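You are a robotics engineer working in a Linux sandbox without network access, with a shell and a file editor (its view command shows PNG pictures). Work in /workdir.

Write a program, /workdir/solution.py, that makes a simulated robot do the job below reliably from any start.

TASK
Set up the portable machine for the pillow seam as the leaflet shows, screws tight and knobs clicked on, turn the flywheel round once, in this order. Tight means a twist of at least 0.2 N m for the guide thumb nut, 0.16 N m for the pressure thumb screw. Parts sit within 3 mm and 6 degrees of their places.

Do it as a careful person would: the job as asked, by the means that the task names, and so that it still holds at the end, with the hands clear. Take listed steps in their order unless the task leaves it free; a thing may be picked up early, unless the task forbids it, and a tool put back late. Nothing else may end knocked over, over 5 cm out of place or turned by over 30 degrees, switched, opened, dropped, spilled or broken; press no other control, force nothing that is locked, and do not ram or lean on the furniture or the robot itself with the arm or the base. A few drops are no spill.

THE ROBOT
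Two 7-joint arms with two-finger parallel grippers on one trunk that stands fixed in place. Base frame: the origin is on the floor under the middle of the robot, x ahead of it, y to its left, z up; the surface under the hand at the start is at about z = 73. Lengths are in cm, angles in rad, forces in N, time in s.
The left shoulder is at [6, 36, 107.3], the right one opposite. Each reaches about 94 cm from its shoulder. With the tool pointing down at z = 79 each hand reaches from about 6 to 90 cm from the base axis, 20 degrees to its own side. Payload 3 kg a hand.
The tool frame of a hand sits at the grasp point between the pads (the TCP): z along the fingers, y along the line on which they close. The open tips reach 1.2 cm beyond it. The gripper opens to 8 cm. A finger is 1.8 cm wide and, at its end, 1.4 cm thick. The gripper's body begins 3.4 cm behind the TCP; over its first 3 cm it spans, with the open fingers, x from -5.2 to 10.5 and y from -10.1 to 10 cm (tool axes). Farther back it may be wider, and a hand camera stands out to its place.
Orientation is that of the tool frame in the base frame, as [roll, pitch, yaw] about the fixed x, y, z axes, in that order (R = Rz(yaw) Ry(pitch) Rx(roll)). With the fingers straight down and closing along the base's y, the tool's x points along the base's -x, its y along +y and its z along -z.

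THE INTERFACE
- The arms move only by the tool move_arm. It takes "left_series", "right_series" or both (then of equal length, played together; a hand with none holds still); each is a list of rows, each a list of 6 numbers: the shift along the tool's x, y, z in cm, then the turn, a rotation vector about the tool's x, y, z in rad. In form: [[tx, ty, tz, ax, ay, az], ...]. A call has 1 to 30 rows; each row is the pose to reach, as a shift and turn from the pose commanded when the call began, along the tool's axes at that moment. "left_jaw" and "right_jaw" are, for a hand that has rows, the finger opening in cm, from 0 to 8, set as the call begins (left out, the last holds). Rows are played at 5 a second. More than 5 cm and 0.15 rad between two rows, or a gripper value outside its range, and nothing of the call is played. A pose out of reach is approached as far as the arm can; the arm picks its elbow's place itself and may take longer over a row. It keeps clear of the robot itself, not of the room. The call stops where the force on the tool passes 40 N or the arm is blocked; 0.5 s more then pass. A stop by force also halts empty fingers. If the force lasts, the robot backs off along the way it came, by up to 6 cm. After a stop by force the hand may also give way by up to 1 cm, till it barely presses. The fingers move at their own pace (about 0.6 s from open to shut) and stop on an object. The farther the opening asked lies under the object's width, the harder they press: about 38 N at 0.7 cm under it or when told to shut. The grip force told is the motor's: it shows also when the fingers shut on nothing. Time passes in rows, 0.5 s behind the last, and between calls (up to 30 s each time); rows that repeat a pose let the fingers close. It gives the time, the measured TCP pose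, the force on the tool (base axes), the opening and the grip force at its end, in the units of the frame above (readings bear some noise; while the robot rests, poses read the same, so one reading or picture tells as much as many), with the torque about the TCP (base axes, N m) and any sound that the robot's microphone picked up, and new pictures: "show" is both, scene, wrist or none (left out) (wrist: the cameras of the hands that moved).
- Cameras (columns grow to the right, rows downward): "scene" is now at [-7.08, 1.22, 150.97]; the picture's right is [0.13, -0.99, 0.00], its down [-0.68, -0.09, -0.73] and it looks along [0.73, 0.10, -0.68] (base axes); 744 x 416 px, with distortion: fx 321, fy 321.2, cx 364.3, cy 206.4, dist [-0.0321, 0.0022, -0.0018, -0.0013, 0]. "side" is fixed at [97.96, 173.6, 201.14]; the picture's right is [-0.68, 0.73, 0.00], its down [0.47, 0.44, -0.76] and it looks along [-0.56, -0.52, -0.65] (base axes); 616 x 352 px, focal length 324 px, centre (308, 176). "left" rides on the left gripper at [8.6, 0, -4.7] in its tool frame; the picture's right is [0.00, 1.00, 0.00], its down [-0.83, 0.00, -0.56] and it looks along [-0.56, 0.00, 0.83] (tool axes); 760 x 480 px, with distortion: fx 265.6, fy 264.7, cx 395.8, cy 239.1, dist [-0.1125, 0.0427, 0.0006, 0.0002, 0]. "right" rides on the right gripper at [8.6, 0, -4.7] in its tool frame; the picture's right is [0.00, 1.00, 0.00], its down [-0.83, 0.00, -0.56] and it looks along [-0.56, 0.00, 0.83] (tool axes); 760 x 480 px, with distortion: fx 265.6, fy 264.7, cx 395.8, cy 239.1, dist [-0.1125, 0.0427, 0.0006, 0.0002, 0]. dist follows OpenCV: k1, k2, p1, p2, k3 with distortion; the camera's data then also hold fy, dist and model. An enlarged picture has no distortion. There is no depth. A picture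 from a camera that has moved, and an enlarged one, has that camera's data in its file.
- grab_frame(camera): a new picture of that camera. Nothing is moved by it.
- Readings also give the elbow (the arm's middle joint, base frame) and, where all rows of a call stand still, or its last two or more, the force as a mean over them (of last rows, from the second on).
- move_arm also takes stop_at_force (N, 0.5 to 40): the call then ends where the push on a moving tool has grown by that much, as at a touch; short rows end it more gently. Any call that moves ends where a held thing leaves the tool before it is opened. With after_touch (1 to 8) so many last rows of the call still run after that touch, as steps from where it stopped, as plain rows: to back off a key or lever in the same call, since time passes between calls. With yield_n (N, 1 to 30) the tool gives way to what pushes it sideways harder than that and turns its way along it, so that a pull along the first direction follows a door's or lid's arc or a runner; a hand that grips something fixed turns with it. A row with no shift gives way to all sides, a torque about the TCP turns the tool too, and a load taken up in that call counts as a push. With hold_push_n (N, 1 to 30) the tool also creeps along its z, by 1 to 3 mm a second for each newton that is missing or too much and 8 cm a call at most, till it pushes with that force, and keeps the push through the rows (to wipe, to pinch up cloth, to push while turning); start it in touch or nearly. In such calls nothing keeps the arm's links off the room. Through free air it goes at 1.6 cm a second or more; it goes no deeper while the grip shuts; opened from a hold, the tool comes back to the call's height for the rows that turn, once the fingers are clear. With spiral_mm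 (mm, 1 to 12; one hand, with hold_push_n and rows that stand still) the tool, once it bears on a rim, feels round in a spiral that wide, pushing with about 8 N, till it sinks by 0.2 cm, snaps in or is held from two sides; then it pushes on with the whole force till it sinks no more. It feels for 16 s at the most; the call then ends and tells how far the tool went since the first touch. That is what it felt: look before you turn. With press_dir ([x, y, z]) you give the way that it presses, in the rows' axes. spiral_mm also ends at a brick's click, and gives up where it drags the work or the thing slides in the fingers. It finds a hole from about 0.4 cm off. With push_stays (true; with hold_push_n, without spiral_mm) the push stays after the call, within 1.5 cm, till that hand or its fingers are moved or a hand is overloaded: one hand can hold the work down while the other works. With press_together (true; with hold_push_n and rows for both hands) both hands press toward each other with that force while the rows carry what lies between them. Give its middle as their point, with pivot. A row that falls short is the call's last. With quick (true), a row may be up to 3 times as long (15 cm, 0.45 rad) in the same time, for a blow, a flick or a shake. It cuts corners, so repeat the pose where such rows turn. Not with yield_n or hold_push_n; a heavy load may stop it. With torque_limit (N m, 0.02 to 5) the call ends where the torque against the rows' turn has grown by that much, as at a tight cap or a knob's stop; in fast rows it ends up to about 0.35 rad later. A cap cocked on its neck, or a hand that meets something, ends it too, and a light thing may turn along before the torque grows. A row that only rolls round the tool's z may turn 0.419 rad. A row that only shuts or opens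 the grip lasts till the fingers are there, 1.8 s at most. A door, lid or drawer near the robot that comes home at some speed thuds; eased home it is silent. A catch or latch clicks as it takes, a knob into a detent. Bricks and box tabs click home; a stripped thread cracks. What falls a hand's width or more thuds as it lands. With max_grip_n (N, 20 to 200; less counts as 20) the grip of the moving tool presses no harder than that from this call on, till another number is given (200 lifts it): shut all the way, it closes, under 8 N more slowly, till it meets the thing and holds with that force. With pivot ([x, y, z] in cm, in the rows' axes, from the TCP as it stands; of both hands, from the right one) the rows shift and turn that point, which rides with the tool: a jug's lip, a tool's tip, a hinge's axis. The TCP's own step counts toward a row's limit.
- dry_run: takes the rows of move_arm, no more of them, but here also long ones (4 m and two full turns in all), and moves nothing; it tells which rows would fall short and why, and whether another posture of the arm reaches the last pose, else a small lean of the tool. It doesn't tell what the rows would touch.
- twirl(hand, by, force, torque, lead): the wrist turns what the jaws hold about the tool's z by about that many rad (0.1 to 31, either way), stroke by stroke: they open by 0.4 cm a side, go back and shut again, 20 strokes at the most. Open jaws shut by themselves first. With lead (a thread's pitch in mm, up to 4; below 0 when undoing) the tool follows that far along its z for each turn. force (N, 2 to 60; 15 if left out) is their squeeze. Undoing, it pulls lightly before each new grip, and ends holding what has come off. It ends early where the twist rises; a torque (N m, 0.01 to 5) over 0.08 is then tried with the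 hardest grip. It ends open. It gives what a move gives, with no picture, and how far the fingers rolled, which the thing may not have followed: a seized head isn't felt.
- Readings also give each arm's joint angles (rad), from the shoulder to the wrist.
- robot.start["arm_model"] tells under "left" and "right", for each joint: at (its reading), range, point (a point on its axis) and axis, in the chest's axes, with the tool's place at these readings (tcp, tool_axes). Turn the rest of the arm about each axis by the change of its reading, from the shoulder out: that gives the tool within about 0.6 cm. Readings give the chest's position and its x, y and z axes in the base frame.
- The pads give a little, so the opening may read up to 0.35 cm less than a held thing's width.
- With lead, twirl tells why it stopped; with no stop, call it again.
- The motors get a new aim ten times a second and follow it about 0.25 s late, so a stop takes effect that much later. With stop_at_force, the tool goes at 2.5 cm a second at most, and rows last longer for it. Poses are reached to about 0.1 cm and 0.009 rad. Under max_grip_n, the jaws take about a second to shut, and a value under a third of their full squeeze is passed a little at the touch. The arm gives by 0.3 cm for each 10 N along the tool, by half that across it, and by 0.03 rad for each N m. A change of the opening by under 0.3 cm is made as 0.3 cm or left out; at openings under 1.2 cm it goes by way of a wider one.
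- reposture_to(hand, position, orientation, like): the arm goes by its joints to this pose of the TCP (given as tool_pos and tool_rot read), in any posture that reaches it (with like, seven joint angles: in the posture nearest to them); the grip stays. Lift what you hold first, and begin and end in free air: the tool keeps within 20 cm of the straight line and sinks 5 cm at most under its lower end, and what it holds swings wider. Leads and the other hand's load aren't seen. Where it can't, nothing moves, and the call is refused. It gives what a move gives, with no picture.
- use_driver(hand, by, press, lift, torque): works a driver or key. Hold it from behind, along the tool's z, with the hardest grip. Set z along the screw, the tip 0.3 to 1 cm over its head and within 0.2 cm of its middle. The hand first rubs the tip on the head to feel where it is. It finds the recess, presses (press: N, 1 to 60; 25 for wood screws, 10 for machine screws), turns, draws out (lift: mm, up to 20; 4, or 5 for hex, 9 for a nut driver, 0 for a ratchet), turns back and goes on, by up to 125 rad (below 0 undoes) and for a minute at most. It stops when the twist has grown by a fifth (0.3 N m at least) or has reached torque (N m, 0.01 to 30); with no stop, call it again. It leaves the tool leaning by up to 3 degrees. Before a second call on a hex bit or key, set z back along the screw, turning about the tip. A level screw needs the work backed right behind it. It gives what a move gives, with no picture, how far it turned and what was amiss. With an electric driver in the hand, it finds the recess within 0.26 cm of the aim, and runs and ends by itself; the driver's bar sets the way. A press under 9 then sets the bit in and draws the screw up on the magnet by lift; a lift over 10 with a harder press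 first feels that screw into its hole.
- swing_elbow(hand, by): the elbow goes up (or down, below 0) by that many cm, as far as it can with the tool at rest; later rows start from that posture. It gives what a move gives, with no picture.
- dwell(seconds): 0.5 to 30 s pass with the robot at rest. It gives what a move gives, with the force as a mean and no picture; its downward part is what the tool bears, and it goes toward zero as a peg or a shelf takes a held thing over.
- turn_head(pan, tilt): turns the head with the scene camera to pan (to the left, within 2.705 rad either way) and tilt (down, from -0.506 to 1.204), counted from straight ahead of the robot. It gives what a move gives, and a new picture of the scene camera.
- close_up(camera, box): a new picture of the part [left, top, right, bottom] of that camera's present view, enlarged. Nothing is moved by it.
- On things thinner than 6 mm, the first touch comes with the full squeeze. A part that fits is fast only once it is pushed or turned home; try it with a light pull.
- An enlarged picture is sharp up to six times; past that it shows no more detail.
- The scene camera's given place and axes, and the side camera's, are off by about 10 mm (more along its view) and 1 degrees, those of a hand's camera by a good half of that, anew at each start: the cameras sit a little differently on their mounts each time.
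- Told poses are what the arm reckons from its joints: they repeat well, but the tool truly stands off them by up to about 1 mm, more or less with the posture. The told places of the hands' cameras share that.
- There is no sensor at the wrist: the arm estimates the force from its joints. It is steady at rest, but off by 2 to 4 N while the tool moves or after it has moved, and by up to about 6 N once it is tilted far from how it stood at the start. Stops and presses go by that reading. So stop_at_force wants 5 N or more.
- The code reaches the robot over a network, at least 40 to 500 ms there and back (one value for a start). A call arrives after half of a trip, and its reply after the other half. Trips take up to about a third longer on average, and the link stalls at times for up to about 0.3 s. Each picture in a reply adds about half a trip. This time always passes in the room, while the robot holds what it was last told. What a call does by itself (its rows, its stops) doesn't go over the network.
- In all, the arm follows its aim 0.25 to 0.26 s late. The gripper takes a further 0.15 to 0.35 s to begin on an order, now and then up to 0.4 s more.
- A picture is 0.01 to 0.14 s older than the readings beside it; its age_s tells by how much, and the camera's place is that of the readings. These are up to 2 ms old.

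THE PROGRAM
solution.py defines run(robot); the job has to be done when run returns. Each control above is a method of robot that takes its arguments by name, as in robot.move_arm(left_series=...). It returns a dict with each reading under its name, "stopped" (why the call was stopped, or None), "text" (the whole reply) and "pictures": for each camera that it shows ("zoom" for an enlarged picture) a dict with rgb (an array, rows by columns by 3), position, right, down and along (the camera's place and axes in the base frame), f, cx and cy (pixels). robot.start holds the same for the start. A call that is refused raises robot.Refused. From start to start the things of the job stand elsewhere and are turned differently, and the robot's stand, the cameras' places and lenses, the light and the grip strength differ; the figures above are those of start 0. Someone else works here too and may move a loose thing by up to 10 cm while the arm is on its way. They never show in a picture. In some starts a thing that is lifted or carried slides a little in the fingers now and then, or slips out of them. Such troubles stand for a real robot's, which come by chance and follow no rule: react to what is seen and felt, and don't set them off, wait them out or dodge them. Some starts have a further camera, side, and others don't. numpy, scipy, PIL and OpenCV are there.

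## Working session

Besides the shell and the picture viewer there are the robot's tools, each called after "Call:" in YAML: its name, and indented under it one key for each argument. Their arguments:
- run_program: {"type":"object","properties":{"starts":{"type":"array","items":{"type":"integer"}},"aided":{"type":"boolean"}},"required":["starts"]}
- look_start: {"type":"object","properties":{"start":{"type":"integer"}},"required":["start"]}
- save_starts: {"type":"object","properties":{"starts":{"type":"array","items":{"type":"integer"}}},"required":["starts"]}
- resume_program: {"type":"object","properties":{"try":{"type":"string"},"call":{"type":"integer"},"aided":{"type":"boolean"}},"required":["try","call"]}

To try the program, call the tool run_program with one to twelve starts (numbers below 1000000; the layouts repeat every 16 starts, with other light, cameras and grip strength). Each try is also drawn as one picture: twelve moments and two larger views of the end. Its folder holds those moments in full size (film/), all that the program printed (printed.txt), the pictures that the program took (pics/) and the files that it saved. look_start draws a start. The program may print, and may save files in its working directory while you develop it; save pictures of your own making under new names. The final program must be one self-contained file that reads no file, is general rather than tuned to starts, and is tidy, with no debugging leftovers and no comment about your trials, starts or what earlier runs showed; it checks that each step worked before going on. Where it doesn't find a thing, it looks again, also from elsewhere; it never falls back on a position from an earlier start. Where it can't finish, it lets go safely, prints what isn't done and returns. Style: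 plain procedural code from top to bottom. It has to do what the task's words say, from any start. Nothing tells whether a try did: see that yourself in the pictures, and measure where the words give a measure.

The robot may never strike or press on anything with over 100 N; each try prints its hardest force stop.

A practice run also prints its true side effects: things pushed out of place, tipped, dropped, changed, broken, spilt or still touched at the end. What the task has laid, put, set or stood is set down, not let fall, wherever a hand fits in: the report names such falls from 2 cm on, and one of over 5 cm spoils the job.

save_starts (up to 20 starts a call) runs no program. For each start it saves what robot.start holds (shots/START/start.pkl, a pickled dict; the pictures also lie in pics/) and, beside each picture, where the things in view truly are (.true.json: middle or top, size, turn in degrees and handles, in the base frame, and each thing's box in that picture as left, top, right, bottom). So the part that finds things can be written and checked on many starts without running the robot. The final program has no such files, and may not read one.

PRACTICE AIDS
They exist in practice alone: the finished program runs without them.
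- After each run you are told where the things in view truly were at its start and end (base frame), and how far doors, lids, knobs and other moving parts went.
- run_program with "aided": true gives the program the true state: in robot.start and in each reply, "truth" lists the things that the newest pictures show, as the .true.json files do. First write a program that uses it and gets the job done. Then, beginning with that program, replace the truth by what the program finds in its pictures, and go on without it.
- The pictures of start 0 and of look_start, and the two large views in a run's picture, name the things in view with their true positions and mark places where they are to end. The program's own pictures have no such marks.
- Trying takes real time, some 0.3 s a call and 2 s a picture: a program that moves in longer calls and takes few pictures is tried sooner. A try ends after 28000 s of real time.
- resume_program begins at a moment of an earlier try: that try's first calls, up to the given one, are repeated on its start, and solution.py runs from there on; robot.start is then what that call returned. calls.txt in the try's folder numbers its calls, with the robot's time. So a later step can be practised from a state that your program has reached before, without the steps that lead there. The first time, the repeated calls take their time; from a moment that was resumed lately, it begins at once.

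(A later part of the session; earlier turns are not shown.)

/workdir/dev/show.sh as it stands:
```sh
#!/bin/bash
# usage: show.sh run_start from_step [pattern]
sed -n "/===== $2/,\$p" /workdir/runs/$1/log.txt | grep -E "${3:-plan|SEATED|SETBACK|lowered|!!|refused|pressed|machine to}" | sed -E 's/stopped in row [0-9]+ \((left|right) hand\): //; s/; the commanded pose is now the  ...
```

```bash
cd /workdir && cat src/90_run.py src/52_survey.py src/24_steps.py
```

```text
# ---------------------------------------------------------------- the job

def begin(robot):
    vars(now).update(robot=robot, tools={}, table=73.0, poses={}, load=None, first={}, way_back={},
                     fitted=[], handled=set(), clicked=set(), subject=None, aim=None, failed=[], run_down=0, mark=None, turned=0,
                     mount_error=dict.fromkeys(HANDS, frame()), tool_error=dict.fromkeys(HANDS, frame()),
                     wood=dict.fromkeys(HANDS, np.zeros(3)))
    note_readings(robot.start)
    now.arms = {hand: read_arm(robot.start, hand) for hand in HANDS}
    for hand in HANDS:
        picture = robot.start["pictures"][hand]
        view = make_view(picture, hand, 8)
        now.first[hand] = SimpleNamespace(mount=inverse(tool(hand)) @ view.told, lens=view.lens,
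                                          dist=np.array(picture.get("dist", [0.0] * 5)), size=np.array(view.image.shape[1::-1]))


def carry_out(task):
    """Does one step of the job. After a setback it frees the hands, looks again and tries anew. Returns whether it worked."""
    part = now.subject = task if task in STEPS else None
    lost, now.aim, now.failed = [part] if part and part not in now.poses else [], None, []
    for _ in range(10):
        try:
            free_hands()
            while lost:
                find_again(lost[0])
                del lost[0]
            now.subject = part
            {"survey": survey, "machine": move_machine, "flywheel": turn_flywheel}.get(task, lambda: mount(task))()
            return True
        except (Setback, now.robot.Refused, ValueError) as setback:    # the last: a picture held nothing to work on
            print(f"{task}: {setback.args[0]}")
            log("SETBACK", setback)  # DEBUG
            now.failed += [now.aim] * (now.aim is not None)
            now.aim = None
            lost = [name for name in ("machine", *STEPS) if name in (*setback.args, *lost, now.subject)]
    return False


def run(robot):
    if not restore(robot): begin(robot)  # DEBUG
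    # FINAL begin(robot)
    tasks = ["survey", "machine", *STEPS, "flywheel"]
    # FINAL while tasks and carry_out(tasks[0]):
    while tasks and (checkpoint(tasks[0]) or carry_out(tasks[0])):  # DEBUG
        del tasks[0]
    try:
        free_hands()
        for hand in HANDS:
            park(hand)
    except (Setback, robot.Refused, ValueError) as setback:
        print(f"The hands are not clear: {setback.args[0]}")
    print(f"Not done: {', '.join(tasks)}." if tasks else "The machine is set up and its flywheel turned round once.")
    final_look()  # DEBUG


def look_over_bench(hand):
    """Views of the hand's half of the bench from five stations."""
    stations, side = [], 1 if hand == "left" else -1
    for x, y, yaw, tilt in ((56, 7, -20, -5), (62, 19, 70, -10), (68, 27, 0, -30), (62, 36, -80, 0), (52, 35, 0, 5)):
        travel(hand, pointing_down((x, 5 + side * y, now.table + TRAVEL + (2 if now.fitted else -1)), side * yaw, tilt))
        stations.append(look_all_round(hand))
    return stations


def search(name, stations, places, fallen, least):
    """Notes the part's pose if the stations' views show it at least that surely."""
    whole, tiles = [views[0] for views in stations], sum([views[1:] for views in stations], [])
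    pose, sure = find_part(name, whole, tiles, places, fallen)
    log("found", name, "%.2f" % sure, err(name, pose))  # DEBUG
    if sure > least:
        now.poses[name] = pose
    return sure > least


def lowest_level(heights):
    """The lowest height that many spots share."""
    company = np.sum(abs(heights[:, None] - heights) < 0.15, 1)
    lowest = heights[company > 0.3 * company.max()].min()
    return np.median(heights[abs(heights - lowest) < 0.4])


def survey():
    """Looks over the whole bench with both hands, calibrates their cameras and finds everything."""
    stations, spots = [], []
    for hand in HANDS:
        own = look_over_bench(hand)
        spots.append(calibrate(hand, own))
        balance_colours(hand, [views[0] for views in own])
        stations += own
    spots, whole = np.vstack(spots), [views[0] for views in stations]
    now.table = lowest_level(spots[abs(spots[:, 2] - now.table) < 2.5, 2])
    log("table", now.table, [to_twist(now.mount_error[h]) for h in HANDS])  # DEBUG
    for name in ("machine", "mat", *TRAYS, "basket"):
        pose, sure = find_large(name, whole)
        log("found", name, "%.2f" % sure, err(name, pose))  # DEBUG
        if sure > 0.25:
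            now.poses[name] = pose
        elif name in ("machine", "mat"):
            raise Setback(f"the {name} is nowhere to be seen")
    now.poses["wall"] = now.poses["mat"]
    now.poses["leaflet"] = find_leaflet(spots)
    for least, name in product((0.7, 0.5), SEARCH_ORDER):
        if name not in now.poses:
            search(name, stations, grid(*BENCH, 0.3), False, least)


def find_again(name):
    """Looks for a thing round where it was last seen, and then all over the bench."""
    stations, last = [], now.poses.get(name)
    if last is not None and name != "machine":
        x, y = now.poses.pop(name)[:2, 3]
        hand, places = HANDS[int(y < 0)], grid((x - 18, x + 18), (y - 18, y + 18), 0.3)
        for dx, dy, yaw in ((0, 7, 0), (0, -7, 0), (8, 0, 40), (-8, 0, -40)):
            shoulder = now.arms[hand].points[0, :2]
            stretch = (max(x + dx, 42), max(y + dy, now.poses["mat"][1, 3] - 64)) - shoulder
            travel(hand, pointing_down((*shoulder + stretch * min(1, 66 / length(stretch)), now.table + TRAVEL), yaw, -15))
            set_jaw(hand, 8)
            stations.append(look_all_round(hand))
            if len(stations) > 1 and search(name, stations, places, name in now.handled, 0.7):
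                return
    for hand in HANDS:
        stations += look_over_bench(hand)
    if name == "machine":
        pose, sure = find_large(name, [views[0] for views in stations])
        if sure > 0.25:
            return place_machine(pose)
    elif search(name, stations, grid(*BENCH, 0.3), True, 0.5):
        return
    raise Setback(f"the {name} is nowhere to be seen")


def place_machine(pose):
    """Notes the machine's pose, and with it those of the parts on it."""
    change = pose @ inverse(now.poses["machine"])
    for name in ("machine", *now.fitted):
        now.poses[name] = change @ now.poses[name]


def step(seat, width, tips, tilts=(0,), at=(0, 0), rise=1.2, away=(0, 0, 0), sinks=0.0, short=0.22, feel=True,
         push=0, runs=0.0, peek=0.0, facing=90, other=None):
    """How a part is held and fitted.

    seat: its foot on the machine. width: across the grip. tips: heights of the fingertips over its foot, the best
    first. tilts: leans of the hand that fit in at the seat. at: the spot between the fingers. rise: the height over
    the seat at which it clears what it goes on. away: whence it is brought there. sinks: how far it slides home by
    itself once the fingers have met the machine. short: how much higher it may stop and yet have found its seat.
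    feel: whether it may be rubbed about to find it. push: the force that clicks it home. runs: how far it runs down
    its thread. peek: how far the hand draws back to see past it. facing: the hand's yaw on it. other: width, at,
    facing and tip of a further grip.
    """
    overview = 7 if any(away) else 3.5      # from this much higher the seat is looked at
    return SimpleNamespace(**locals())


FRONT = (0, -5, 1)
STEPS = {
    "case": step((*WELL, 3.95), 3.4, (0.8,), (34,), rise=1.7, away=FRONT, sinks=0.55, short=0.5, feel=False),
    "bobbin": step((*WELL, 4.1), 2.04, (0.6,), (34,), rise=1.55, away=FRONT, sinks=0.6, short=0.3),
    "plate": step((-9.34, -1.55, 5.3), 5.6, (-0.1, 0.08), (34, 31), (0, -1.9), 0.78, (-1.2, -6, 0), 0.1),
    "cover": step((*WELL, 5.3), 2.14, (0.98,), (34,), rise=0.85, away=FRONT),
    "guide": step((-4.85, -2.64, 5.3), 4.45, (0.15,), (22, 30), (0.92, -2.2), 2.95, FRONT, 0.55,
                  other=(2.72, (1.0, -2.2), 0, 0.15)),
    "nut": step((*STUD, 6.8), 2.56, (0.3,), (28,), rise=1.45, away=FRONT, short=0.5, runs=0.5),
    "extension": step((-15.6, 0, 1.5), 4.26, (3.1,), (20, 28), (0, -2.0), 4.2, (-2, -4, 0), 1.2),
    "width knob": step((*WIDTH, 20.5), 3.16, (0.25,), (0, 15), short=0.55, push=28),
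    "tension knob": step((*TENSION, 20.5), 3.16, (0.25,), (0, 15), short=0.55, push=28),
    "screw": step((*PRESSURE, 21.33), 2.56, (0.35,), rise=0.8, short=0.14, runs=0.78),
    "spare bobbin": step((*WINDER, 20.8), 2.04, (0.1,), (0, 15), rise=2.0),
    "pin": step((*STUB, 20.5), 0.6, (2.9,), (0, 15, 25), short=0.68, push=28, other=(2.36, (0, 0), 90, 0.15)),
    "felt": step((*STUB, 21.65), 3.18, (-0.4, 0.08), (-35, -40), rise=6.2, short=4.5, feel=False, peek=3.3),
    "spool": step((*STUB, 22.03), 2.6, (2.9,), (0, 15), rise=5.8, short=1.0),
    "cap": step((*STUB, 26.55), 2.92, (0.2,), (0, 15), rise=1.3, short=0.4, feel=False, push=28),
}
ON_PIN = ("felt", "spool", "cap")
STANDS = [(x, -4.8, 5.3) for x in (4, 7, 1.5)]    # places on the bed where the pin is stood up; the hand's camera hangs in front
SEARCH_ORDER = ("extension", "spool", "cap", "width knob", "tension knob", "felt", "spare bobbin", "case", "cover", "plate",
                "guide", "bobbin", "pin", "nut", "screw")    # the plainest to see first
REVERSIBLE = ("bobbin", "spare bobbin", "felt", "spool")    # either end may be up
HANDLE = step(None, 6.18, (17.1,), (0, 12, -12), (4.5, 1.9), facing=0)    # the machine is carried by its arm
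# Where a part is tried on its seat, one after the other: toward the hand's camera, and sideways.
TRIALS = (0, 0), (-0.18, 0), (0.15, 0), (-0.05, 0.13), (-0.05, -0.13), (-0.35, 0)
NUT_THREAD = 6 * 360    # how far the nut turns on its way down
TIGHT = {"nut": 0.2, "screw": 0.16}    # N m
HARDEST = 200   # no limit to the grip
GIVE = (0.015, 0.015, 0.028)    # how far the arm gives for each newton
SLACK = 0.7     # the fingers open at least this much wider than a part
STROKE = 93     # the flywheel is turned by this much with one grip
PARKED = {"left": (32, 64), "right": (36, -34)}    # where a hand waits while the other works
TRAVEL = 34     # the hands cross the table at this height
```

```bash
cd /workdir && cat src/42_plan.py
```

```text
# ---------------------------------------------------------------- planning

def make_grip(width, at, facing, tilt, tip):
    """The tool's pose in the part's frame, and the part's width there."""
    lean = np.radians(tilt)
    pose = pointing_down((*at, tip + 1.2 * np.cos(lean) + 0.65 * abs(np.sin(lean))), facing, tilt)
    return shifted(pose, (0, -0.45 * np.sign(tilt) * (abs(tilt) > 40), 0)), width


def fits_hand(name, grip):
    """Whether the part stays clear of the gripper's body."""
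    return clearance(carry(inverse(grip[0]), skin(name))[None], hand_shapes(grip[1])[6:])[0] > 0.4


def seating_grips(name):
    way = STEPS[name]
    return [make_grip(way.width, way.at, way.facing, tilt, tip) for tip in way.tips for tilt in way.tilts]


def carrying_grips(name):
    """Grips for moving a part about. If none of the usual ones gets at it, also odd ones, high enough for a tray's rim."""
    way = STEPS[name]
    holds = list(filter(None, [(way.width, way.at, way.facing, way.tips[-1]), way.other]))
    tilts = (0, 15, 30, -20) + (48, 56, -50, 75, -75, 99, -99) * (name == "pin")
    flips = (0, 180) if len(equal_turns(name)) == 1 else (0,)
    for more_tilts, least_tip in (((), 0), ((22, -30, 40), 0), ((22, -30, 40), 0.68)):
        grips = [make_grip(width, at, facing + flip, tilt, max(tip, least_tip))
                 for width, at, facing, tip in holds for tilt in tilts + more_tilts for flip in flips]
        grips = [grip for grip in grips if fits_hand(name, grip)]
        if approaches(name, now.poses[name], grips):
            break
    return grips


def all_round_grips(name, narrowest=2):
    """Grips on a part's main body from every side, for one that has fallen over or is hemmed in."""
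    body, grips = solids(name)[0], []
    sides = [frame(yaw=yaw) for yaw in ((90,) if body.round else (0, 90, 180, 270))]
    sides += [frame(roll=90), frame(roll=-90)] * (narrowest < 2 or not body.round)
    for past, side, along, tilt in product((0.45, 0.15), sides, (-2.7, 2.7) if body.half[1] > 4 else (0,), range(0, 360, 10)):
        pose = body.pose @ frame((0, along, 0)) @ side @ frame(pitch=tilt) @ frame((past - 1.2) * UP)
        width = round(2 * abs(side[:3, 1]) @ body.half, 2)
        if narrowest < width < 6 and not (body.round and side[2, 2] < 0.5 and tilt) and fits_hand(name, (pose, width)):
            grips.append((pose, width))
    return grips


def height_of(pose):
    """How high over the table the lowest part of the hand is at this tool pose."""
    return carry(pose, [(0, 0, 0), (10.6, 0, -5), (-5.2, 0, -4.6), (0, 10.4, -3.4), (0, -10.4, -3.4)])[:, 2].min() - now.table


def way_out(pose, *offsets):
    """Tool poses from a place by way of the offsets and then up to the travel height; from far out, also inward."""
    path = [pose] + [shifted(pose, offset) for offset in offsets]
    climb = np.array([min(0.4 * (76 - path[-1][0, 3]), 0), 0, max(TRAVEL - height_of(path[-1]), 3)])
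    return path + [shifted(path[-1], climb * (part ** 2, 0, part)) for part in (0.15, 0.35, 0.65, 1)]


def way_up(hand):
    """The way from where a hand is to the travel height: straight up, or first out from under the machine's arm."""
    ways = [way_out(tool(hand))[1:]]
    if floor_under(tool(hand)[:3, 3]) > now.table + 1:
        ways += [way_out(tool(hand), 0.7 * UP, now.poses["machine"][:3, :3] @ (0, -far, 1))[1:] for far in (6, 12)]
    return max(ways, key=lambda way: min(np.min(hand_room(np.array(way[-4:]), round(opening(hand)), obstacles())), 0.3))


def with_grip(approach, grip, offsets):
    """Completes an approach by the pose of the part, the opening of the fingers and the offsets of its way out."""
    vars(approach).update(part=approach.tool @ inverse(grip[0]), width=grip[1], offsets=offsets,
                          opening=round(grip[1] + SLACK + min(approach.room, 1.0), 1))
    return approach


def approaches(name, pose, grips, offsets=(), hands=HANDS, turns=None):
    """The best way for each hand and grip to a part at this pose: {(hand, number of the grip): approach}."""
    best = {}
    for width in {width for _, width in grips}:
        tools = [(number, pose @ frame(yaw=turn) @ grip[0]) for number, grip in enumerate(grips) if grip[1] == width
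                 for turn in turns or equal_turns(name)]
        tools = [(number, at) for number, at in tools if at[2, 2] < 0 and abs(at[2, 1]) < 0.2]
        paths = np.reshape([way_out(at, *offsets) for _, at in tools], (-1, len(offsets) + 5, 4, 4))
        for way in rate_paths(paths, width + SLACK, obstacles(name), hands):
            key = way.hand, tools[way.number][0]
            way.merit -= 1.5 * key[1] / len(grips) + 4 * abs(way.tool[2, 1])
            if key not in best or way.merit > best[key].merit:
                best[key] = with_grip(way, grips[key[1]], offsets)
    if not best and not offsets and floor_under(pose[:3, 3]) > now.table + 1:
        return approaches(name, pose, grips, (1.5 * UP, 1.5 * UP + now.poses["machine"][:3, :3] @ (0, -8, 2)), hands)
    return best


def seat_approaches(name, grips, height=0.0):
    """The ways to a part this high over its seat. The nut needs room for a first stroke."""
    way = STEPS[name]
    lifted = (way.rise - way.sinks) * UP
    return approaches(name, shifted(seat_of(name), (way.sinks + height) * UP), grips,
                      (lifted, lifted + now.poses["machine"][:3, :3] @ way.away), turns=(0, 15, 30) * (name == "nut"))


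def best_pair(takes, puts):
    """The merit, take and put of the best transfer that keeps to one hand and one grip."""
    pairs = [(takes[key].merit + puts[key].merit, takes[key], puts[key]) for key in takes if key in puts]
    return max(pairs, key=lambda pair: pair[0], default=None)


def free_spots(name, pose):
    """Places on the table or the trays where there is room for a part now at this pose, the handiest first."""
    places = grid((40, 85), (-45, 70), 3.0).reshape(-1, 2)
    radius = length(skin(name) - middle(name)).max()
    places = places[edge_room(places) > radius + 1.5]
    spots = np.array([(*place, floor_under(place)) for place in places])
    room = clearance(spots[:, None] + 0.3 * UP, standing(obstacles(name)), 12.0) - radius
    here = (pose[:2, 3] + now.poses["machine"][:2, 3] + (50, 0)) / 3
    chosen = []
    for i in np.argsort(length(places - here) - 3 * np.minimum(room, 6) + 2 * np.maximum(places[:, 0] - 65, 0)):
        if room[i] > 1.5 and all(length(spots[i] - spot) > 7 for spot in chosen):
            chosen.append(spots[i])
    return chosen


def resting_poses(name, spot, leans):
    """Ways to lay a part down at a spot. A lean of None keeps it as it lies."""
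    for lean in leans + (PIN_LEAN,) * (name == "pin"):
        lying = levelled(name, now.poses[name])[0] if lean is None else frame(pitch=lean)
        lying = shifted(lying, -carry(lying, middle(name)))
        lift = -carry(lying, skin(name))[:, 2].min()
        for turn in (0,) if is_round(name) and abs(lying[2, 2]) > 0.99 else (0, 45, -45, 90, -90, 135, -135, 180):
            yield frame(spot + lift * UP, yaw_of(now.poses["machine"]) + turn) @ lying


def plan_move(name, grips, worth=lambda pose: 1.0, leans=(0,)):
    """The take and put that lay a part down at a free spot. worth rates its pose there, or gives None for a useless one."""
    grips = [grips[number] for number in sorted({number for _, number in approaches(name, now.poses[name], grips)})]
    takes, found = approaches(name, now.poses[name], grips), []
    for spot in free_spots(name, now.poses[name])[:12] if takes else ():
        for pose in resting_poses(name, spot, leans):
            merit = worth(pose)
            pair = merit and best_pair(takes, approaches(name, pose, grips, hands={hand for hand, _ in takes}))
            if pair:
                found.append((pair[0] + merit, *pair[1:]))
        if len(found) >= 4:
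            break
    if not found:
        raise NoWay(f"no hand can bring the {name} to its place")
    return max(found, key=lambda entry: entry[0])[1:]


def plan_drag(name):
    """How the shut fingertips come down on a part that no grip gets at. Its way out leads into the open."""
    pose, shapes = now.poses[name], standing(obstacles(name))
    body = carry(pose, skin(name))
    top = body[body[:, 2] > body[:, 2].max() - 0.25]
    spot = inverse(pose) @ frame(top[length(top - top.mean(0) - UP).argmin()])
    grips = [(spot @ make_grip(0, (0, 0), yaw, tilt, 0)[0], 0)
             for tilt in (0, 20, -20, 40, -40, -60) for yaw in range(0, 360, 20)]
    shifts = np.array([frame(yaw=yaw)[:3, 0] * far for yaw in range(0, 360, 20) for far in (3, 6, 10)])
    rooms = np.array([clearance(body + 0.3 * UP + part * shifts[:, None], shapes, 6.0) for part in np.linspace(0, 1, 11)])
    ends = body.mean(0) + shifts
    free = rooms.min(0) > np.minimum(rooms[0], 0.3) - 0.05
    free &= (floor_under(ends) == floor_under(body.mean(0))) & (edge_room(ends[:, :2]) > 5)
    for i in sorted(np.flatnonzero(free), key=lambda i: 0.2 * shifts[i, 0] + 0.1 * length(shifts[i]) - rooms[-1, i]):
        ways = approaches(name, pose, grips, (0.7 * UP, 0.7 * UP + shifts[i]), turns=(0,))
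        if ways:
            return max(ways.values(), key=lambda way: way.merit)
    raise NoWay(f"no hand gets at the {name}")


def plan_transfer(name):
    """The take and put that bring a part to its seat, or else to a spot for a new grip; and whether it is the seat.

    A pin that lies is first stood up on the machine's bed.
    """
    upright = now.poses[name][2, 2] > 0.7
    grips = seating_grips(name) if upright else carrying_grips(name)
    stands = [now.poses["machine"] @ frame(at) for at in STANDS]
    goals = [seat_approaches(name, grips)] if upright else [approaches(name, stand, grips) for stand in stands]

    def direct(pose):
        takes = approaches(name, pose, grips, hands={hand for puts in goals for hand, _ in puts})
        return next(filter(None, (best_pair(takes, puts) for puts in goals)), (None,))

    pair = direct(now.poses[name])[1:]
    return (*pair, upright) if pair else (*plan_move(name, carrying_grips(name), lambda pose: direct(pose)[0]), False)


def plan_put_aside():
    """A free spot at which the load can be set down as it is held: upright if that can be, or else as it comes."""
    load = now.load
    for leans, spot in product(((0,), (12,), (90, 180), (25, 78, 110, 155)), free_spots(load.name, load_pose())):
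        puts = [put for pose in resting_poses(load.name, spot, leans)
                for put in approaches(load.name, pose, [(inverse(load.held), load.width)], hands=[load.hand]).values()]
        if puts:
            return max(puts, key=lambda put: put.merit)
    raise Setback(f"there is no room to set the {load.name} down")


def meeting_spots():
    """Places in the open where the hands may meet, some at each height, with their hazards."""
    chosen = []
    for height in (13, 20, 29, 38):
        spots = np.insert(grid((46, 72), (-25, 36), 3.0).reshape(-1, 2), 2, now.table + height, 1)
        spots = spots[clearance(spots[:, None], standing(obstacles()), 12.0) > 9]
        spots = spots[np.max([length(spots - now.arms[hand].points[0]) for hand in HANDS], 0) < 80]
        for _ in range(3):
            if len(spots):
                costs = hazard(spots) + 0.1 * length(spots[:, :2] - (50, 0))
                chosen.append((spots[costs.argmin()], costs.min()))
                spots = spots[length(spots - chosen[-1][0]) > 10]
    return chosen


def meeting_ways(name, spot, giver, given, taken):
    """Approaches of both hands to a part in the air between them, with these grips; None if they can't meet so."""
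    toward = (0, -1 if giver == "left" else 1, 0)
    facing = from_twist(np.r_[0, 0, 0, Rotation.align_vectors([toward], [given[0][:3, 2] - taken[0][:3, 2]])[0].as_rotvec()])
    turns, ways = list(product((0, 25, -25), range(0, 360, 30))), []
    for hand, grip in ((giver, given), (other(giver), taken)):
        tools = [frame(spot, *turn) @ facing @ grip[0] for turn in turns]
        paths = np.array([way_out(at, *np.outer((-3, -6, -9, -12, -16), at[:3, 2])) for at in tools])
        ways.append({turns[way.number]: with_grip(way, grip, (-16 * way.tool[:3, 2],))
                     for way in rate_paths(paths, grip[1] + SLACK, obstacles(name), [hand])
                     if np.min(hand_room(paths[way.number], 8, obstacles(name))) > 2})
        turns = list(ways[-1])
        if not turns:
            return None
    return best_pair(*ways)[1:]


def plan_handover(name):
    """How one hand takes a part that has fallen over, and passes it to the other, which gets it by its top."""
    grips, aloft, options = all_round_grips(name), frame((now.table + 50) * UP), []
    from_top = [(frame(yaw=turn) @ pose, width) for pose, width in grips for turn in equal_turns(name)[::6]
                if pose[2, 2] < -0.9 and hand_room(shifted(pose, (now.table - 0.2) * UP)[None], width, [])[0] > 0]
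    for (_, number), take in approaches(name, now.poses[name], grips).items():
        giver = placed(hand_shapes(take.width), aloft @ grips[number][0])
        for pose, width in from_top:
            fingers, body = np.min(hand_room(aloft @ pose @ [frame(), frame(-2 * UP)], width, giver), 1)
            if fingers > 0.3 and body > 0.8:
                options.append((take.merit + 3 * min(fingers, 1) + body - 10 * pose[2, 2], take, grips[number], (pose, width)))
    options = product(sorted(options, key=lambda option: -option[0])[:20], meeting_spots())
    for (_, take, given, taken), (spot, _) in sorted(options, key=lambda option: option[1][1] - 4 * option[0][0]):
        ways = meeting_ways(name, spot, take.hand, given, taken)
        if ways:
            return take, *ways
    raise NoWay(f"no hand can turn the {name} over")


def carrying_paths(first, last, body):
    """Ways for a tool that holds these points from one pose to another: straight, or along the machine's front."""
    machine, least = now.poses["machine"], to_twist(last @ inverse(first)) * (0, 0, 0, 1, 1, 1)
    for level, turn in product(range(6, TRAVEL, 3), (least, least - 2 * np.pi * unit(least))):
        low = [now.table + level - carry(pose, body)[:, 2].min() + pose[2, 3] for pose in (first, last)]
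        start, end = (np.r_[pose[:2, 3], max(pose[2, 3], z)] for pose, z in zip((first, last), low))
        ways = [([start, end], [])]
        for lane in (-13, -18):
            near, far = (np.r_[carry(machine, (carry(inverse(machine), at)[0], lane, 0))[:2], max(low)] for at in (start, end))
            ways += product(([start, far], [start, near, far]), ([end], [np.r_[far[:2], end[2]], end]))
        for turning, rest in ways:
            corners = np.array([first[:3, 3], *turning, *rest, last[:3, 3]])
            legs = length(np.diff(corners, axis=0))
            turns = np.r_[0, legs[1:len(turning)] + 0.1, np.zeros(len(rest) + 1)]
            marks = np.cumsum(np.ceil(np.r_[0, np.maximum(legs / 2.5, length(turn) / 0.12 * turns / turns.sum())]))
            steps = np.transpose([np.interp(np.arange(marks[-1] + 1), marks, values)
                                  for values in (*corners.T, np.cumsum([0, *turns]) / turns.sum())])
            path = np.array([from_twist(part * turn) @ first for part in steps[:, 3]])
            path[:, :3, 3] = steps[:, :3]
            yield path


def hazard(points):
    """How bad a fall from each point would be: from high up, over or behind the machine, or by the table's edge."""
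    (x, y, z), edge = carry(inverse(now.poses["machine"]), points).T, edge_room(points[:, :2])
    return z + 30 * (abs(x) < 25) * (y > -10) + 5 * np.maximum(6 + z / 2 - edge, 0) + 70 * (edge < 2)


def safe_route(way_in):
    """Tool poses that carry the load to where a way in begins, at the least hazard. None if the arm can't follow."""
    load, shapes = now.load, obstacles()
    body = carry(load.held, skin(load.name))
    for path in sorted(carrying_paths(tool(load.hand), way_in[0], body), key=lambda path: hazard(path[:, :3, 3]).sum()):
        room = np.min([clearance(carry_all(path, body), shapes), *hand_room(path, load.width, shapes)], 0)
        sweep = carry_all(path, np.array([(0, 10, 0), (0, -10, 0)]))[..., :2]
        needs = [np.clip(room[end] - 0.1, 0, 0.6) + 0.15 * length(sweep - sweep[end]).max(1) for end in (0, -1)]
        if np.all(room > np.min(needs, 0).clip(0, 1.8)):
            postures, margin = follow(load.hand, [*path, *way_in], joints(load.hand))
            room = forearm_room(load.hand, postures, shapes)
            if margin > 0.15 and room.min() > 0.3 and room[1:len(path)].min() > min(room[0] - 0.1, 1):
                return path
    return None


def rehearse(machine):
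    """Plans the job with the machine at this pose. Returns its merit and the parts that it would shut in."""
    real, now.poses = now.poses, {**now.poses, "machine": machine}
    merit, shut_in = 0 if plan_flywheel([8]) else -30 if plan_flywheel([6]) else -999, []
    for name in filter(real.__contains__, STEPS) if merit > -100 else ():
        try:
            take, put, seated = plan_transfer(name)
            merit += min(take.merit - 5, 0) + (min(put.merit - 4, 0) if seated else -2)
        except Setback:
            if approaches(name, real[name], carrying_grips(name)) or not seat_approaches(name, seating_grips(name)):
                merit -= 100
            else:
                shut_in.append(name)
        now.poses[name] = seat_of(name)
    now.poses = real
    return merit - sum(6 if approaches(name, real[name], carrying_grips(name)) else 100 for name in shut_in), shut_in


def plan_flywheel(backs=(8, 4.5)):
    """The approach to the flywheel, from as far back along its axis as there is room.

    Its first is the tool's pose on the machine as a stroke begins.
    """
    hub = frame(WHEEL, pitch=-90)
    rolls = [[hub @ frame(yaw=first - part * STROKE) for part in (1, 0.5, 0)] for first in range(0, 360, 20)]
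    for back in backs:
        out = back * now.poses["machine"][:3, 0]
        paths = np.array([[*tools[:2], *way_out(tools[2], out)] for tools in now.poses["machine"] @ rolls])
        way = max(rate_paths(paths, 8, obstacles()), key=lambda way: way.merit, default=None)
        if way:
            vars(way).update(first=rolls[way.number][2], out=out)
            return way
    return None


def machine_places():
    """Places for the machine, its front toward the robot; the handiest first."""
    poses = np.array([frame((x, y, now.table), yaw) for x in range(56, 77, 2) for y in range(-16, 30)
                      for yaw in (-90, -80, -70, -100, -110)])
    foot = carry_all(poses, skin_of(SHAPES["machine"][2], 1.5))
    free = (clearance(foot, obstacles("machine")) > 1.2) & (edge_room(foot[..., :2]).min(1) > 3)
    poses = np.array([now.poses["machine"], *poses[free]])
    over = carry_all(inverse(poses), np.array([pose[:3, 3] + 12 * UP for name, pose in now.poses.items() if name in STEPS]))
    gaps = np.min([distance_to(shape, over) for shape in solids("machine")], 0)
    stretch = length(carry_all(poses, np.array([(*WELL, 0)]))[:, 0, :2] - now.arms["left"].points[0, :2])
    cost = (0.4 * abs(stretch - 62) + 0.1 * abs(poses[:, 1, 3]) + 0.1 * abs(np.array([*map(yaw_of, poses)]) + 90)
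            + 0.05 * np.sum(np.maximum(14 - gaps, 0) ** 2, 1))
    cost[0] -= 3
    tried = []
    for pose in poses[np.argsort(cost)]:
        if not any(is_near(pose, earlier, 3) for earlier in tried):
            tried.append(pose)
            yield pose


def plan_machine_move(last, highest):
    """How to take the machine by its arm, and its poses on the way to last, lifted as little as may be."""
    first, shapes = now.poses["machine"], obstacles("machine")
    hull = np.vstack([skin_of(shape, 1.2) for shape in solids("machine")[:6]])
    grips = [make_grip(HANDLE.width, HANDLE.at, flip, tilt, HANDLE.tips[0]) for tilt in HANDLE.tilts for flip in (0, 180)]
    takes = sorted(approaches("machine", first, grips).values(), key=lambda take: -take.merit)
    least, shift = yaw_of(inverse(first) @ last), last[:3, 3] - first[:3, 3]
    turns = (least, least - np.copysign(360, least))[:1 + int(abs(least) > 120)]
    for lift, turn, bend in product(np.arange(2, highest, 1.2), turns, [(0, 0, 0), (-4, 0, 0), (0, -4, 0), (0, 4, 0)]):
        path = np.array([frame(first[:3, 3] + part * shift + np.sin(np.pi * part) * np.array(bend) + lift * UP,
                               yaw_of(first) + part * turn) for part in np.linspace(0, 1, 25)])
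        for take in takes if clearance(carry_all(path, hull), shapes).min() > 1.5 else ():
            tools = np.array([first, *path, last, shifted(last, 12 * UP)]) @ inverse(first) @ take.tool
            if follow(take.hand, tools, take.posture)[1] > 0.2:
                return take, path
    return None


def choose_machine_place():
    """A place for the machine, and the parts that have to be fetched from behind it beforehand."""
    rated = []
    for count, place in zip(range(40), machine_places()):
        if np.allclose(place, now.poses["machine"]) or plan_machine_move(place, 4.5 + count):
            rated.append((*rehearse(place), place))
            log("place", place[:2, 3], "%.0f %.1f" % (yaw_of(place), rated[-1][0]), rated[-1][1])  # DEBUG
        if sum(merit > -100 for merit, _, _ in rated) >= 5:
            break
    if not rated:
        raise Setback("there is no room to turn the machine")
    _, shut_in, place = max(rated, key=lambda entry: entry[0])
    return place, shut_in


def plan_fetch(name, machine):
    """The take and put that bring a part to where it can be reached once the machine stands at this pose."""
    hull = placed(solids("machine"), machine)

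    def worth(pose):
        real, now.poses = now.poses, {**now.poses, "machine": machine, name: pose}
        free = clearance(carry(pose, skin(name))[None], hull, 6.0)[0] > 5
        merits = [take.merit for take in approaches(name, pose, carrying_grips(name)).values()] if free else []
        now.poses = real
        return max(merits, default=None)

    return plan_move(name, carrying_grips(name), worth)
```

```bash
cd /workdir && cat src/50_move.py && sed -n 95,302p src/34_find.py
```

```text
# ---------------------------------------------------------------- moving and looking

def call(control, **arguments):
    reply = getattr(now.robot, control)(**arguments)
    now.calls += 1  # DEBUG
    if "left_tool_pos" in reply:
        note_readings(reply)
        if now.load and "snap" in (reply.get("heard") or ""):
            now.clicked.add(now.load.name)
        if control != "move_arm" and reply.get("stopped"): log("!! stop", control, reply["stopped"][:90])  # DEBUG
        if reply.get("heard") or [k for k in reply if "reach" in k or "leant" in k]: log("!!", control, reply.get("heard"), [k for k in reply if "reach" in k or "leant" in k])  # DEBUG
    return reply


def note_readings(reply):
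    now.readings = reply
    for hand in HANDS:
        roll, pitch, yaw = np.degrees(reply[hand + "_tool_rot"])
        now.tools[hand] = frame(reply[hand + "_tool_pos"], yaw, pitch, roll) @ now.tool_error[hand]


def tool(hand):
    return now.tools[hand]


def joints(hand):
    return np.array(now.readings[hand + "_joint angles"])


def opening(hand):
    return now.readings[hand + "_grip_width"]


def move(hand, *poses, step=4.0, turn_rad=0.13, jaw=None, **options):
    """Moves the tool through the poses. Returns whether it got there without a stop."""
    start, told = tool(hand), inverse(now.tool_error[hand])
    path = [pose for first, last in zip((start,) + poses, poses) for pose in between(first, last, step, turn_rad)]
    path += [poses[-1]] * 2
    if jaw is not None:
        options[hand + "_jaw"] = float(np.clip(jaw, 0, 8))
    while path:
        rows, path = path[:30], path[30:]
        options[hand + "_series"] = [to_twist(inverse(start @ told) @ pose @ told).tolist() for pose in rows]
        if call("move_arm", **options)["stopped"]:
            log("stopped", now.readings["stopped"][11:60], now.readings[hand + "_ft_force"], "short by", rows[-1][:3, 3] - tool(hand)[:3, 3])  # DEBUG
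            return False
        start = rows[-1]
    return True


def go(hand, *poses, **options):
    if not move(hand, *poses, **options):
        raise Setback(now.readings["stopped"].split(";")[0])


def settle(hand, pose):
    """Takes out what is left between the tool's position and that of the pose."""
    for _ in range(3):
        left = pose[:3, 3] - tool(hand)[:3, 3]
        if length(left) > 0.035:
            go(hand, shifted(tool(hand), left))


def ease(hand):
    """Gives way to whatever still pushes on the tool."""
    force = np.array(now.readings[hand + "_ft_force"])
    if length(force) > 8:
        move(hand, shifted(tool(hand), force * GIVE))


def set_jaw(hand, width, force=40):
    """A stop by force halts the fingers, so the order is then given again."""
    if not any(move(hand, *[tool(hand)] * 3, jaw=width, max_grip_n=force) for _ in range(3)):
        raise Setback(f"the {hand} fingers are held up")


def withdraw(hand):
    """Takes the hand back out the way it came."""
    if hand in now.way_back:
        go(hand, *now.way_back.pop(hand), step=1.2)


def rise(hand):
    withdraw(hand)
    if height_of(tool(hand)) < TRAVEL - 3:
        go(hand, *way_up(hand), step=3)


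def reposture(hand, pose, posture):
    try:
        return call("reposture_to", hand=hand, position=pose[:3, 3].tolist(), like=posture.tolist(),
                    orientation=angles_of(pose).tolist())
    except now.robot.Refused:
        log("reposture refused", np.array(now.readings[hand + "_joint angles"]), posture)  # DEBUG
        return None


def swing_to(hand, pose, posture=None):
    """Takes the arm over the table, by its joints, to a pose at the travel height."""
    rise(hand)
    posture = postures_for(hand, pose[None])[0] if posture is None else posture
    if not reposture(hand, pose, posture):
        path = arm_frames(hand, np.linspace(joints(hand), posture, 10)[1:-1])[0]
        path[:, 2, 3] = np.maximum(path[:, 2, 3], pose[2, 3])
        go(hand, *path, pose)
        reposture(hand, pose, posture)
    if abs(now.readings[hand + "_joint angles"] - posture).max() > 0.15: log("swing off", now.readings[hand + "_joint angles"], posture, now.readings["stopped"])  # DEBUG
    if length(tool(hand)[:3, 3] - pose[:3, 3]) > 2:
        raise Setback(f"the {hand} hand met something on its way")


def park(hand):
    pose = pointing_down((*PARKED[hand], now.table + TRAVEL))
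    if length(tool(hand)[:3, 3] - pose[:3, 3]) > 2:
        swing_to(hand, pose)


def travel(hand, pose, posture=None):
    park(other(hand))
    swing_to(hand, pose, posture)


def look(hand, box=None):
    reply = call("close_up", camera=hand, box=box) if box else call("grab_frame", camera=hand)
    view = make_view(reply["pictures"]["zoom" if box else hand], hand, round(opening(hand), 1))
    view.tool = now.tools[hand] = view.told @ inverse(now.first[hand].mount) @ now.tool_error[hand]
    if now.load and now.load.hand == hand:
        view.load = placed(solids(now.load.name), now.load.held)
    return view


def look_at(hand, points):
    """An enlarged view of the points."""
    first = now.first[hand]
    seen = carry(inverse(tool(hand) @ first.mount @ now.mount_error[hand]), points)
    slopes = np.clip(seen[:, :2] / np.maximum(seen[:, 2:], 1), -1.5, 1.5)
    pixels = cv2.projectPoints(np.c_[slopes, np.ones(len(seen))], np.zeros(3), np.zeros(3), first.lens, first.dist)[0][:, 0]
    half = first.size / 2 * np.clip(np.max((np.ptp(pixels, axis=0) + 24) / first.size), 0.22, 1)
    centre = np.clip((pixels.min(0) + pixels.max(0)) / 2, half, first.size - half)
    return look(hand, np.r_[centre - half, centre + half].astype(int).tolist())


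def look_all_round(hand):
    """A whole view and four enlarged ones that tile it."""
    call("dwell", seconds=0.5)
    width, height = now.first[hand].size
    return [look(hand)] + [look(hand, [int(x * width), int(y * height), int((x + 0.4) * width), int((y + 0.4) * height)])
                           for x, y in product((0.12, 0.52), (0, 0.29))]


    fits = [fit(SHAPES[name], pose, views, (2, 2, 0.05, 0.01, 0.01, 4), None, (1.5, 0.8, 0.4), others)
            for _, pose in likely_poses(skin_of(SHAPES[name][top], 0.3)[:, :2], turns, votes, places, 4)]
    return max(fits, key=lambda entry: entry[1], default=(None, 0))


def find_leaflet(spots):
    """The leaning plane that holds the most spots which belong to nothing known."""
    spots = spots[(spots[:, 2] > now.table + 3) & (np.min([distance_to(s, spots) for s in known_shapes()], 0) > 2)]
    planes = []
    for yaw in range(-60, 61):
        stand = frame(now.table * UP, yaw)
        local = carry(inverse(stand), spots)
        foot = local[:, 0] - local[:, 2] * np.tan(np.radians(LEAFLET_LEAN))
        counts, borders = np.histogram(foot, np.arange(0, 150, 0.7))
        on = abs(foot - borders[counts.argmax()] - 0.35) < 0.7
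        planes.append((on.sum(), stand @ frame((foot[on].mean(), np.percentile(local[on, 1], [7, 93]).mean(), 0))))
    return max(planes, key=lambda entry: entry[0])[1]


def floor_under(places, on_top=False):
    """The height of the table, of a tray's floor or of the machine's bed at each place; with on_top, also of its arm."""
    floor = np.full(places.shape[:-1], now.table)
    for name, number in (*product(TRAYS, [0]), *product(["machine"], range(2, 4 + on_top))):
        if name in now.poses:
            shape = placed(SHAPES[name], now.poses[name])[number]
            inside = distance_to(shape, np.insert(places[..., :2], 2, shape.pose[2, 3], -1)) < 0
            floor = np.where(inside, shape.pose[2, 3] + shape.half[2], floor)
    return floor


def kept_on_floor(name, pose):
    """The pose of a part that rests on a floor, brought near to that floor's known height."""
    points = carry(pose, skin(name))
    gap = points[:, 2].min() - floor_under(points.mean(0))
    return shifted(pose, (np.clip(gap, -0.1, 0.2) - gap) * UP) if -0.55 < gap < 0.45 else pose


def fit_part(name, pose, views, doubt=(0.6, 0.6, 0.3, 8, 8, 10), reaches=(0.5, 0.3, 0.15, 0.08), axes=None):
    """Fits a part to the views. Returns its pose and how well edges and colours agree; on its seat that counts for more."""
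    others = known_shapes(name)
    axes = frame(carry(pose, middle(name))) if axes is None else axes
    pose, share = fit(SHAPES[name], pose, views, doubt, axes, reaches, others)
    points, colours = carry(pose, skin(name)), {shape.colour for shape in solids(name)}
    inward = 0.9 * points + 0.1 * points.mean(0)
    seen = [(view, in_sight(view, points, others + placed(SHAPES[name], pose))) for view in views]
    likes = [likeness(tones(view, inward[keep]), colours) for view, keep in seen if keep.any()]
    return pose, share * min(1, 0.2 + 2 * np.concatenate(likes + [[0]]).mean()) * (1.2 if is_seated(name, pose) else 1)


def agreement(name, pose, views):
    """The share of a thing's edges that the views show where the pose puts them."""
    return fit(SHAPES[name], pose, views, (0.03, 0.03, 0.03, 0.1, 0.1, 0.1), None, (0.15, 0.08), known_shapes(name))[1]


def levelled(name, pose):
    """The nearest pose in which a part can rest on a level floor, and by what angle it differs."""
    up, side = pose[2, :3], np.radians(PIN_LEAN if name == "pin" else 90)
    stable = [UP, -UP, np.sin(side) * unit(up * (1, 1, 0)) + np.cos(side) * UP] if is_round(name) else [*np.eye(3), *-np.eye(3)]
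    nearest = max(stable, key=up.dot)
    angle = np.arccos(min(up @ nearest, 1))
    turn = from_twist(np.r_[middle(name), angle * unit(np.cross(nearest, up))])
    return pose @ turn @ frame(-middle(name)), np.degrees(angle)


def fit_resting(name, pose, views):
    """Fits a part that lies about. It is taken to lie level unless it clearly leans."""
    free = fit_part(name, pose, views)
    level, angle = levelled(name, free[0])
    if angle > 20:
        return free
    level = fit_part(name, level, views, FLAT)
    return level if level[1] > free[1] - 0.08 or angle < 4.5 else free


def leans_of(name, fallen):
    """The leans at which a part may lie."""
    if name == "pin":
        return 0, PIN_LEAN
    on_side = (90,) * (name not in ("plate", "cover", "guide", "felt"))
    return (0, *on_side, *(180,) * (name not in REVERSIBLE)) if fallen else (0,)


def guesses(name, views, places, fallen):
    """Poses in which the part may lie, the likeliest first, going by colour."""
    found, maps = [], {}
    hiders = [shape for shape in known_shapes(name) if np.median(shape.half) > 2 and shape.half[2] > 1]
    for lean, on_top in product(leans_of(name, fallen), {False, fallen}):
        lying = frame(pitch=lean) @ frame(-middle(name))
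        body = carry(lying, skin(name, 0.2))
        height = 4.2 if np.ptp(body[:, 2]) > 3.5 and name != "pin" else 1.6
        if (height, on_top) not in maps:
            raised = np.maximum(floor_under(places, on_top) - now.table - TRAY_FLOOR, 0)
            votes = colour_map({shape.colour for shape in solids(name)}, height + raised, views, places, hiders)
            maps[height, on_top] = votes * (raised > 10 if on_top else edge_room(places) > 0)
        turns = [0] if is_round(name) and lean % 180 == 0 else range(0, 360, 8)
        for score, pose in likely_poses(body[:, :2], turns, maps[height, on_top], places, 6 if on_top else 14):
            rise = floor_under(pose[:3, 3], on_top) - now.table - body[:, 2].min()
            for prop in (0.8, 0) if name in ("plate", "felt") else (0, 1.2) if fallen and not is_round(name) else (0,):
                found.append((score, shifted(pose @ lying, (rise + prop) * UP)))
    likely = [pose for _, pose in sorted(found, key=lambda entry: -entry[0]) if not is_taken(name, pose)]
    return likely + [shifted(seat_of(name), height * UP) for height in (0.3, -STEPS[name].runs) if name in now.handled]


def edge_room(places):
    """How far each place lies inside the edge of the table top round the mat."""
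    local = (places - now.poses["mat"][:2, 3]) @ now.poses["mat"][:2, :2]
    return np.minimum(local - (-24.3, -78), (35, 55) - local).min(-1)


def seat_of(name):
    return now.poses["machine"] @ frame(STEPS[name].seat)


def equal_turns(name):
    """The turns about its upright after which a part is the same."""
    return range(0, 360, 15) if is_round(name) else (0, 180) if name in ("cover", "extension") else (0,)


def is_seated(name, pose):
    """Whether a part at this pose is on its seat, though it may yet have to be pushed or screwed home."""
    local, highest = inverse(seat_of(name)) @ pose, 0.25 if name in ("plate", "cover") else 0.5
    turn = min(abs((yaw_of(local) - equal + 180) % 360 - 180) for equal in equal_turns(name))
    return length(local[:2, 3]) < 0.5 and -STEPS[name].runs - 0.5 < local[2, 3] < highest and local[2, 2] > 0.985 and turn < 8


def is_taken(name, pose):
    """Whether another thing is known to be at this place."""
    if is_seated(name, pose):
        return False
    points = carry(pose, 0.8 * skin(name) + 0.2 * middle(name))
    behind, aside, _ = carry(inverse(now.poses["leaflet"]), points.mean(0))
    if behind > 0.3 and abs(aside) < 27:
        return True
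    return any(np.mean(distance_to(shape, points) < 0) > 0.05 for shape in obstacles(name, "leaflet", *TRAYS)
               if np.median(shape.half) > 0.5)


def is_pierced(name, pose, views):
    """Whether the middle of a round part's upper face differs from the ring round it. That tells the nut from the screw."""
    ring = np.array([(np.cos(a), np.sin(a), 0) for a in np.arange(0, 6.2, 0.5)])
    inner, outer = (carry(pose, radius * ring + 2 * middle(name) * (pose[2, 2] > 0)) for radius in (0.12, 0.65))
    contrasts = [length(np.median(tones(view, inner), 0) - np.median(tones(view, outer), 0))
                 for view in views if in_sight(view, outer, known_shapes(name)).all()]
    return np.mean(contrasts or [0]) > 0.15


def hollows_seen(name, pose, views):
    """How many more points on the rims of a part's hollows the views show than they lack."""
    edges, balance = edges_of([shape for shape in SHAPES[name] if not shape.colour]), 0
    for view in views:
        points, along = outline(view, edges, pose)
        seen = in_sight(view, points, placed(SHAPES[name], pose) + known_shapes(name))
        if seen.any():
            _, offset, clearness, pixel = edge_offsets(view, points[seen], along[seen], 0.1)
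            balance += np.sum(clearness * (abs(offset) < 0.04 + pixel) - 0.45)
    return balance


def right_way_up(name, found, views):
    """Of a fit and the fit of the part turned over, the one that the part's hollows speak for, or else the handier."""
    over = fit_resting(name, found[0] @ frame(2 * middle(name), pitch=180), views)
    if name in REVERSIBLE:
        return over if found[0][:3, 2] @ (-0.5, 0, 1) < 0 else found
    pose = max(found[0], over[0], key=lambda pose: hollows_seen(name, pose, views))
    return pose, max(found[1], over[1])


def variants(name, pose, fallen):
    """Other ways in which a part may lie about where a poor fit has put it: leaning on something, or on its side."""
    centre = carry(pose, middle(name))
    top = frame(centre + middle(name))
    poses = [top @ frame(pitch=pitch, roll=roll) @ inverse(top) @ pose
             for pitch, roll in ((0, 0), (25, 0), (-25, 0), (0, 25), (0, -25))]
    if fallen and is_round(name) and 90 in leans_of(name, fallen):
        height = max(floor_under(centre) + solids(name)[0].half[0], centre[2] - 0.5)
        poses += [frame((*centre[:2], height), yaw, 90) @ frame(-middle(name)) for yaw in range(0, 180, 30)]
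    return poses


def is_well_seen(name, pose, views):
    """Whether a good deal of a part at this pose is in sight from two places."""
    eyes = [view.told[:3, 3] for view in views if in_sight(view, carry(pose, skin(name)), known_shapes(name)).mean() > 0.5]
    return is_seated(name, pose) or (len(eyes) > 1 and length(np.ptp(eyes, axis=0)) > 3)


def find_part(name, rough_views, views, places, fallen):
    """Searches the places for a part, which may have fallen over. Returns its pose and how sure that is."""
    best = None, 0
    for guess in guesses(name, rough_views, places, fallen):
        near = [view for view in views if in_sight(view, carry(guess, [middle(name)]), [])[0]]
        fits = [fit_resting(name, guess, near)]
        if max(0.25, best[1] - 0.3) < fits[0][1] < (0.88 if fallen else 0.7):
            fits += [fit_resting(name, pose, near) for pose in variants(name, fits[0][0], fallen)]
        pose, sure = max(fits, key=lambda entry: entry[1] - 0.04 * (levelled(name, entry[0])[1] > 3))
        if fallen and sure > 0.4 and name not in ("pin", "guide", "cover"):
            pose, sure = right_way_up(name, (pose, sure), near)
        hole_up = name == "nut" or pose[2, 2] < 0
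        if name in ("nut", "screw") and abs(pose[2, 2]) > 0.5 and is_pierced(name, pose, near) != hole_up:
            sure /= 3
        if not is_well_seen(name, pose, near):
            sure *= 0.7
        if sure > best[1] and not is_taken(name, pose):
            best = pose, sure
        if best[1] > (0.9 if fallen else 0.8):
            break
    return best
```

```bash
cd /workdir && cat /tmp/c.py; W=180 dev/show.sh 046_start175 nut . | grep -v stroke | tail -22; W=180 dev/show.sh 046_start177 plate . | tail -42
```

```text
exec(open('/workdir/dev/lib.py').read())
def prep(s,mp,yaw,upto):
    R='runs/046_start%d'%s; state(R+'/state_machine.pkl'); S=run_stations(R)
    now.poses['machine']=frame((*mp,now.table),yaw)
    now.poses['machine']=fit(SHAPES['machine'],now.poses['machine'],sum([v[1:] for v in S[14:16]],[]),(.5,.5,.05,.01,.01,2))[0]
    for n in list(STEPS)[:list(STEPS).index(upto)]: now.poses[n]=seat_of(n); now.fitted.append(n)
    now.handled.add(upto); del now.poses[upto]; return S
if __name__=='__main__':
  ims=[]
  for s,mp,yaw,n,i in ((175,(70.8,14),-88,'nut',14),(177,(61.4,-.1),-99,'plate',12)):
    S=prep(s,mp,yaw,n); x,y=seat_of(n)[:2,3]
    for k in (2,4):
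        st=S[i:i+k]; whole,tiles=[v[0] for v in st],sum([v[1:] for v in st],[])
        P,sure=find_part(n,whole,tiles,grid((x-18,x+18),(y-18,y+18),.3),True)
        print(s,k,'%.2f'%sure,to_twist(inverse(seat_of(n))@P)*DEG if P is not None else None)
        for h in (.3,-STEPS[n].runs):
            g=shifted(seat_of(n),h*UP); near=[v for v in tiles if in_sight(v,carry(g,[middle(n)]),[])[0]]
            f=fit_resting(n,g,near); r=right_way_up(n,f,near)
            print('   seat',h,len(near),'%.2f'%f[1],to_twist(inverse(seat_of(n))@f[0])*DEG,'up',r[0][2,2].round(1),is_pierced(n,f[0],near),is_taken(n,f[0]),is_taken(n,r[0]))
    ims+=[draw(v,SHAPES[n],f[0],260,known_shapes(n),1.6 if n=='nut' else 1.1) for v in near[:4]]
  montage(ims,4)sed: can't read /workdir/runs/046_start175/log.txt: No such file or directory
sed: can't read /workdir/runs/046_start177/log.txt: No such file or directory
```

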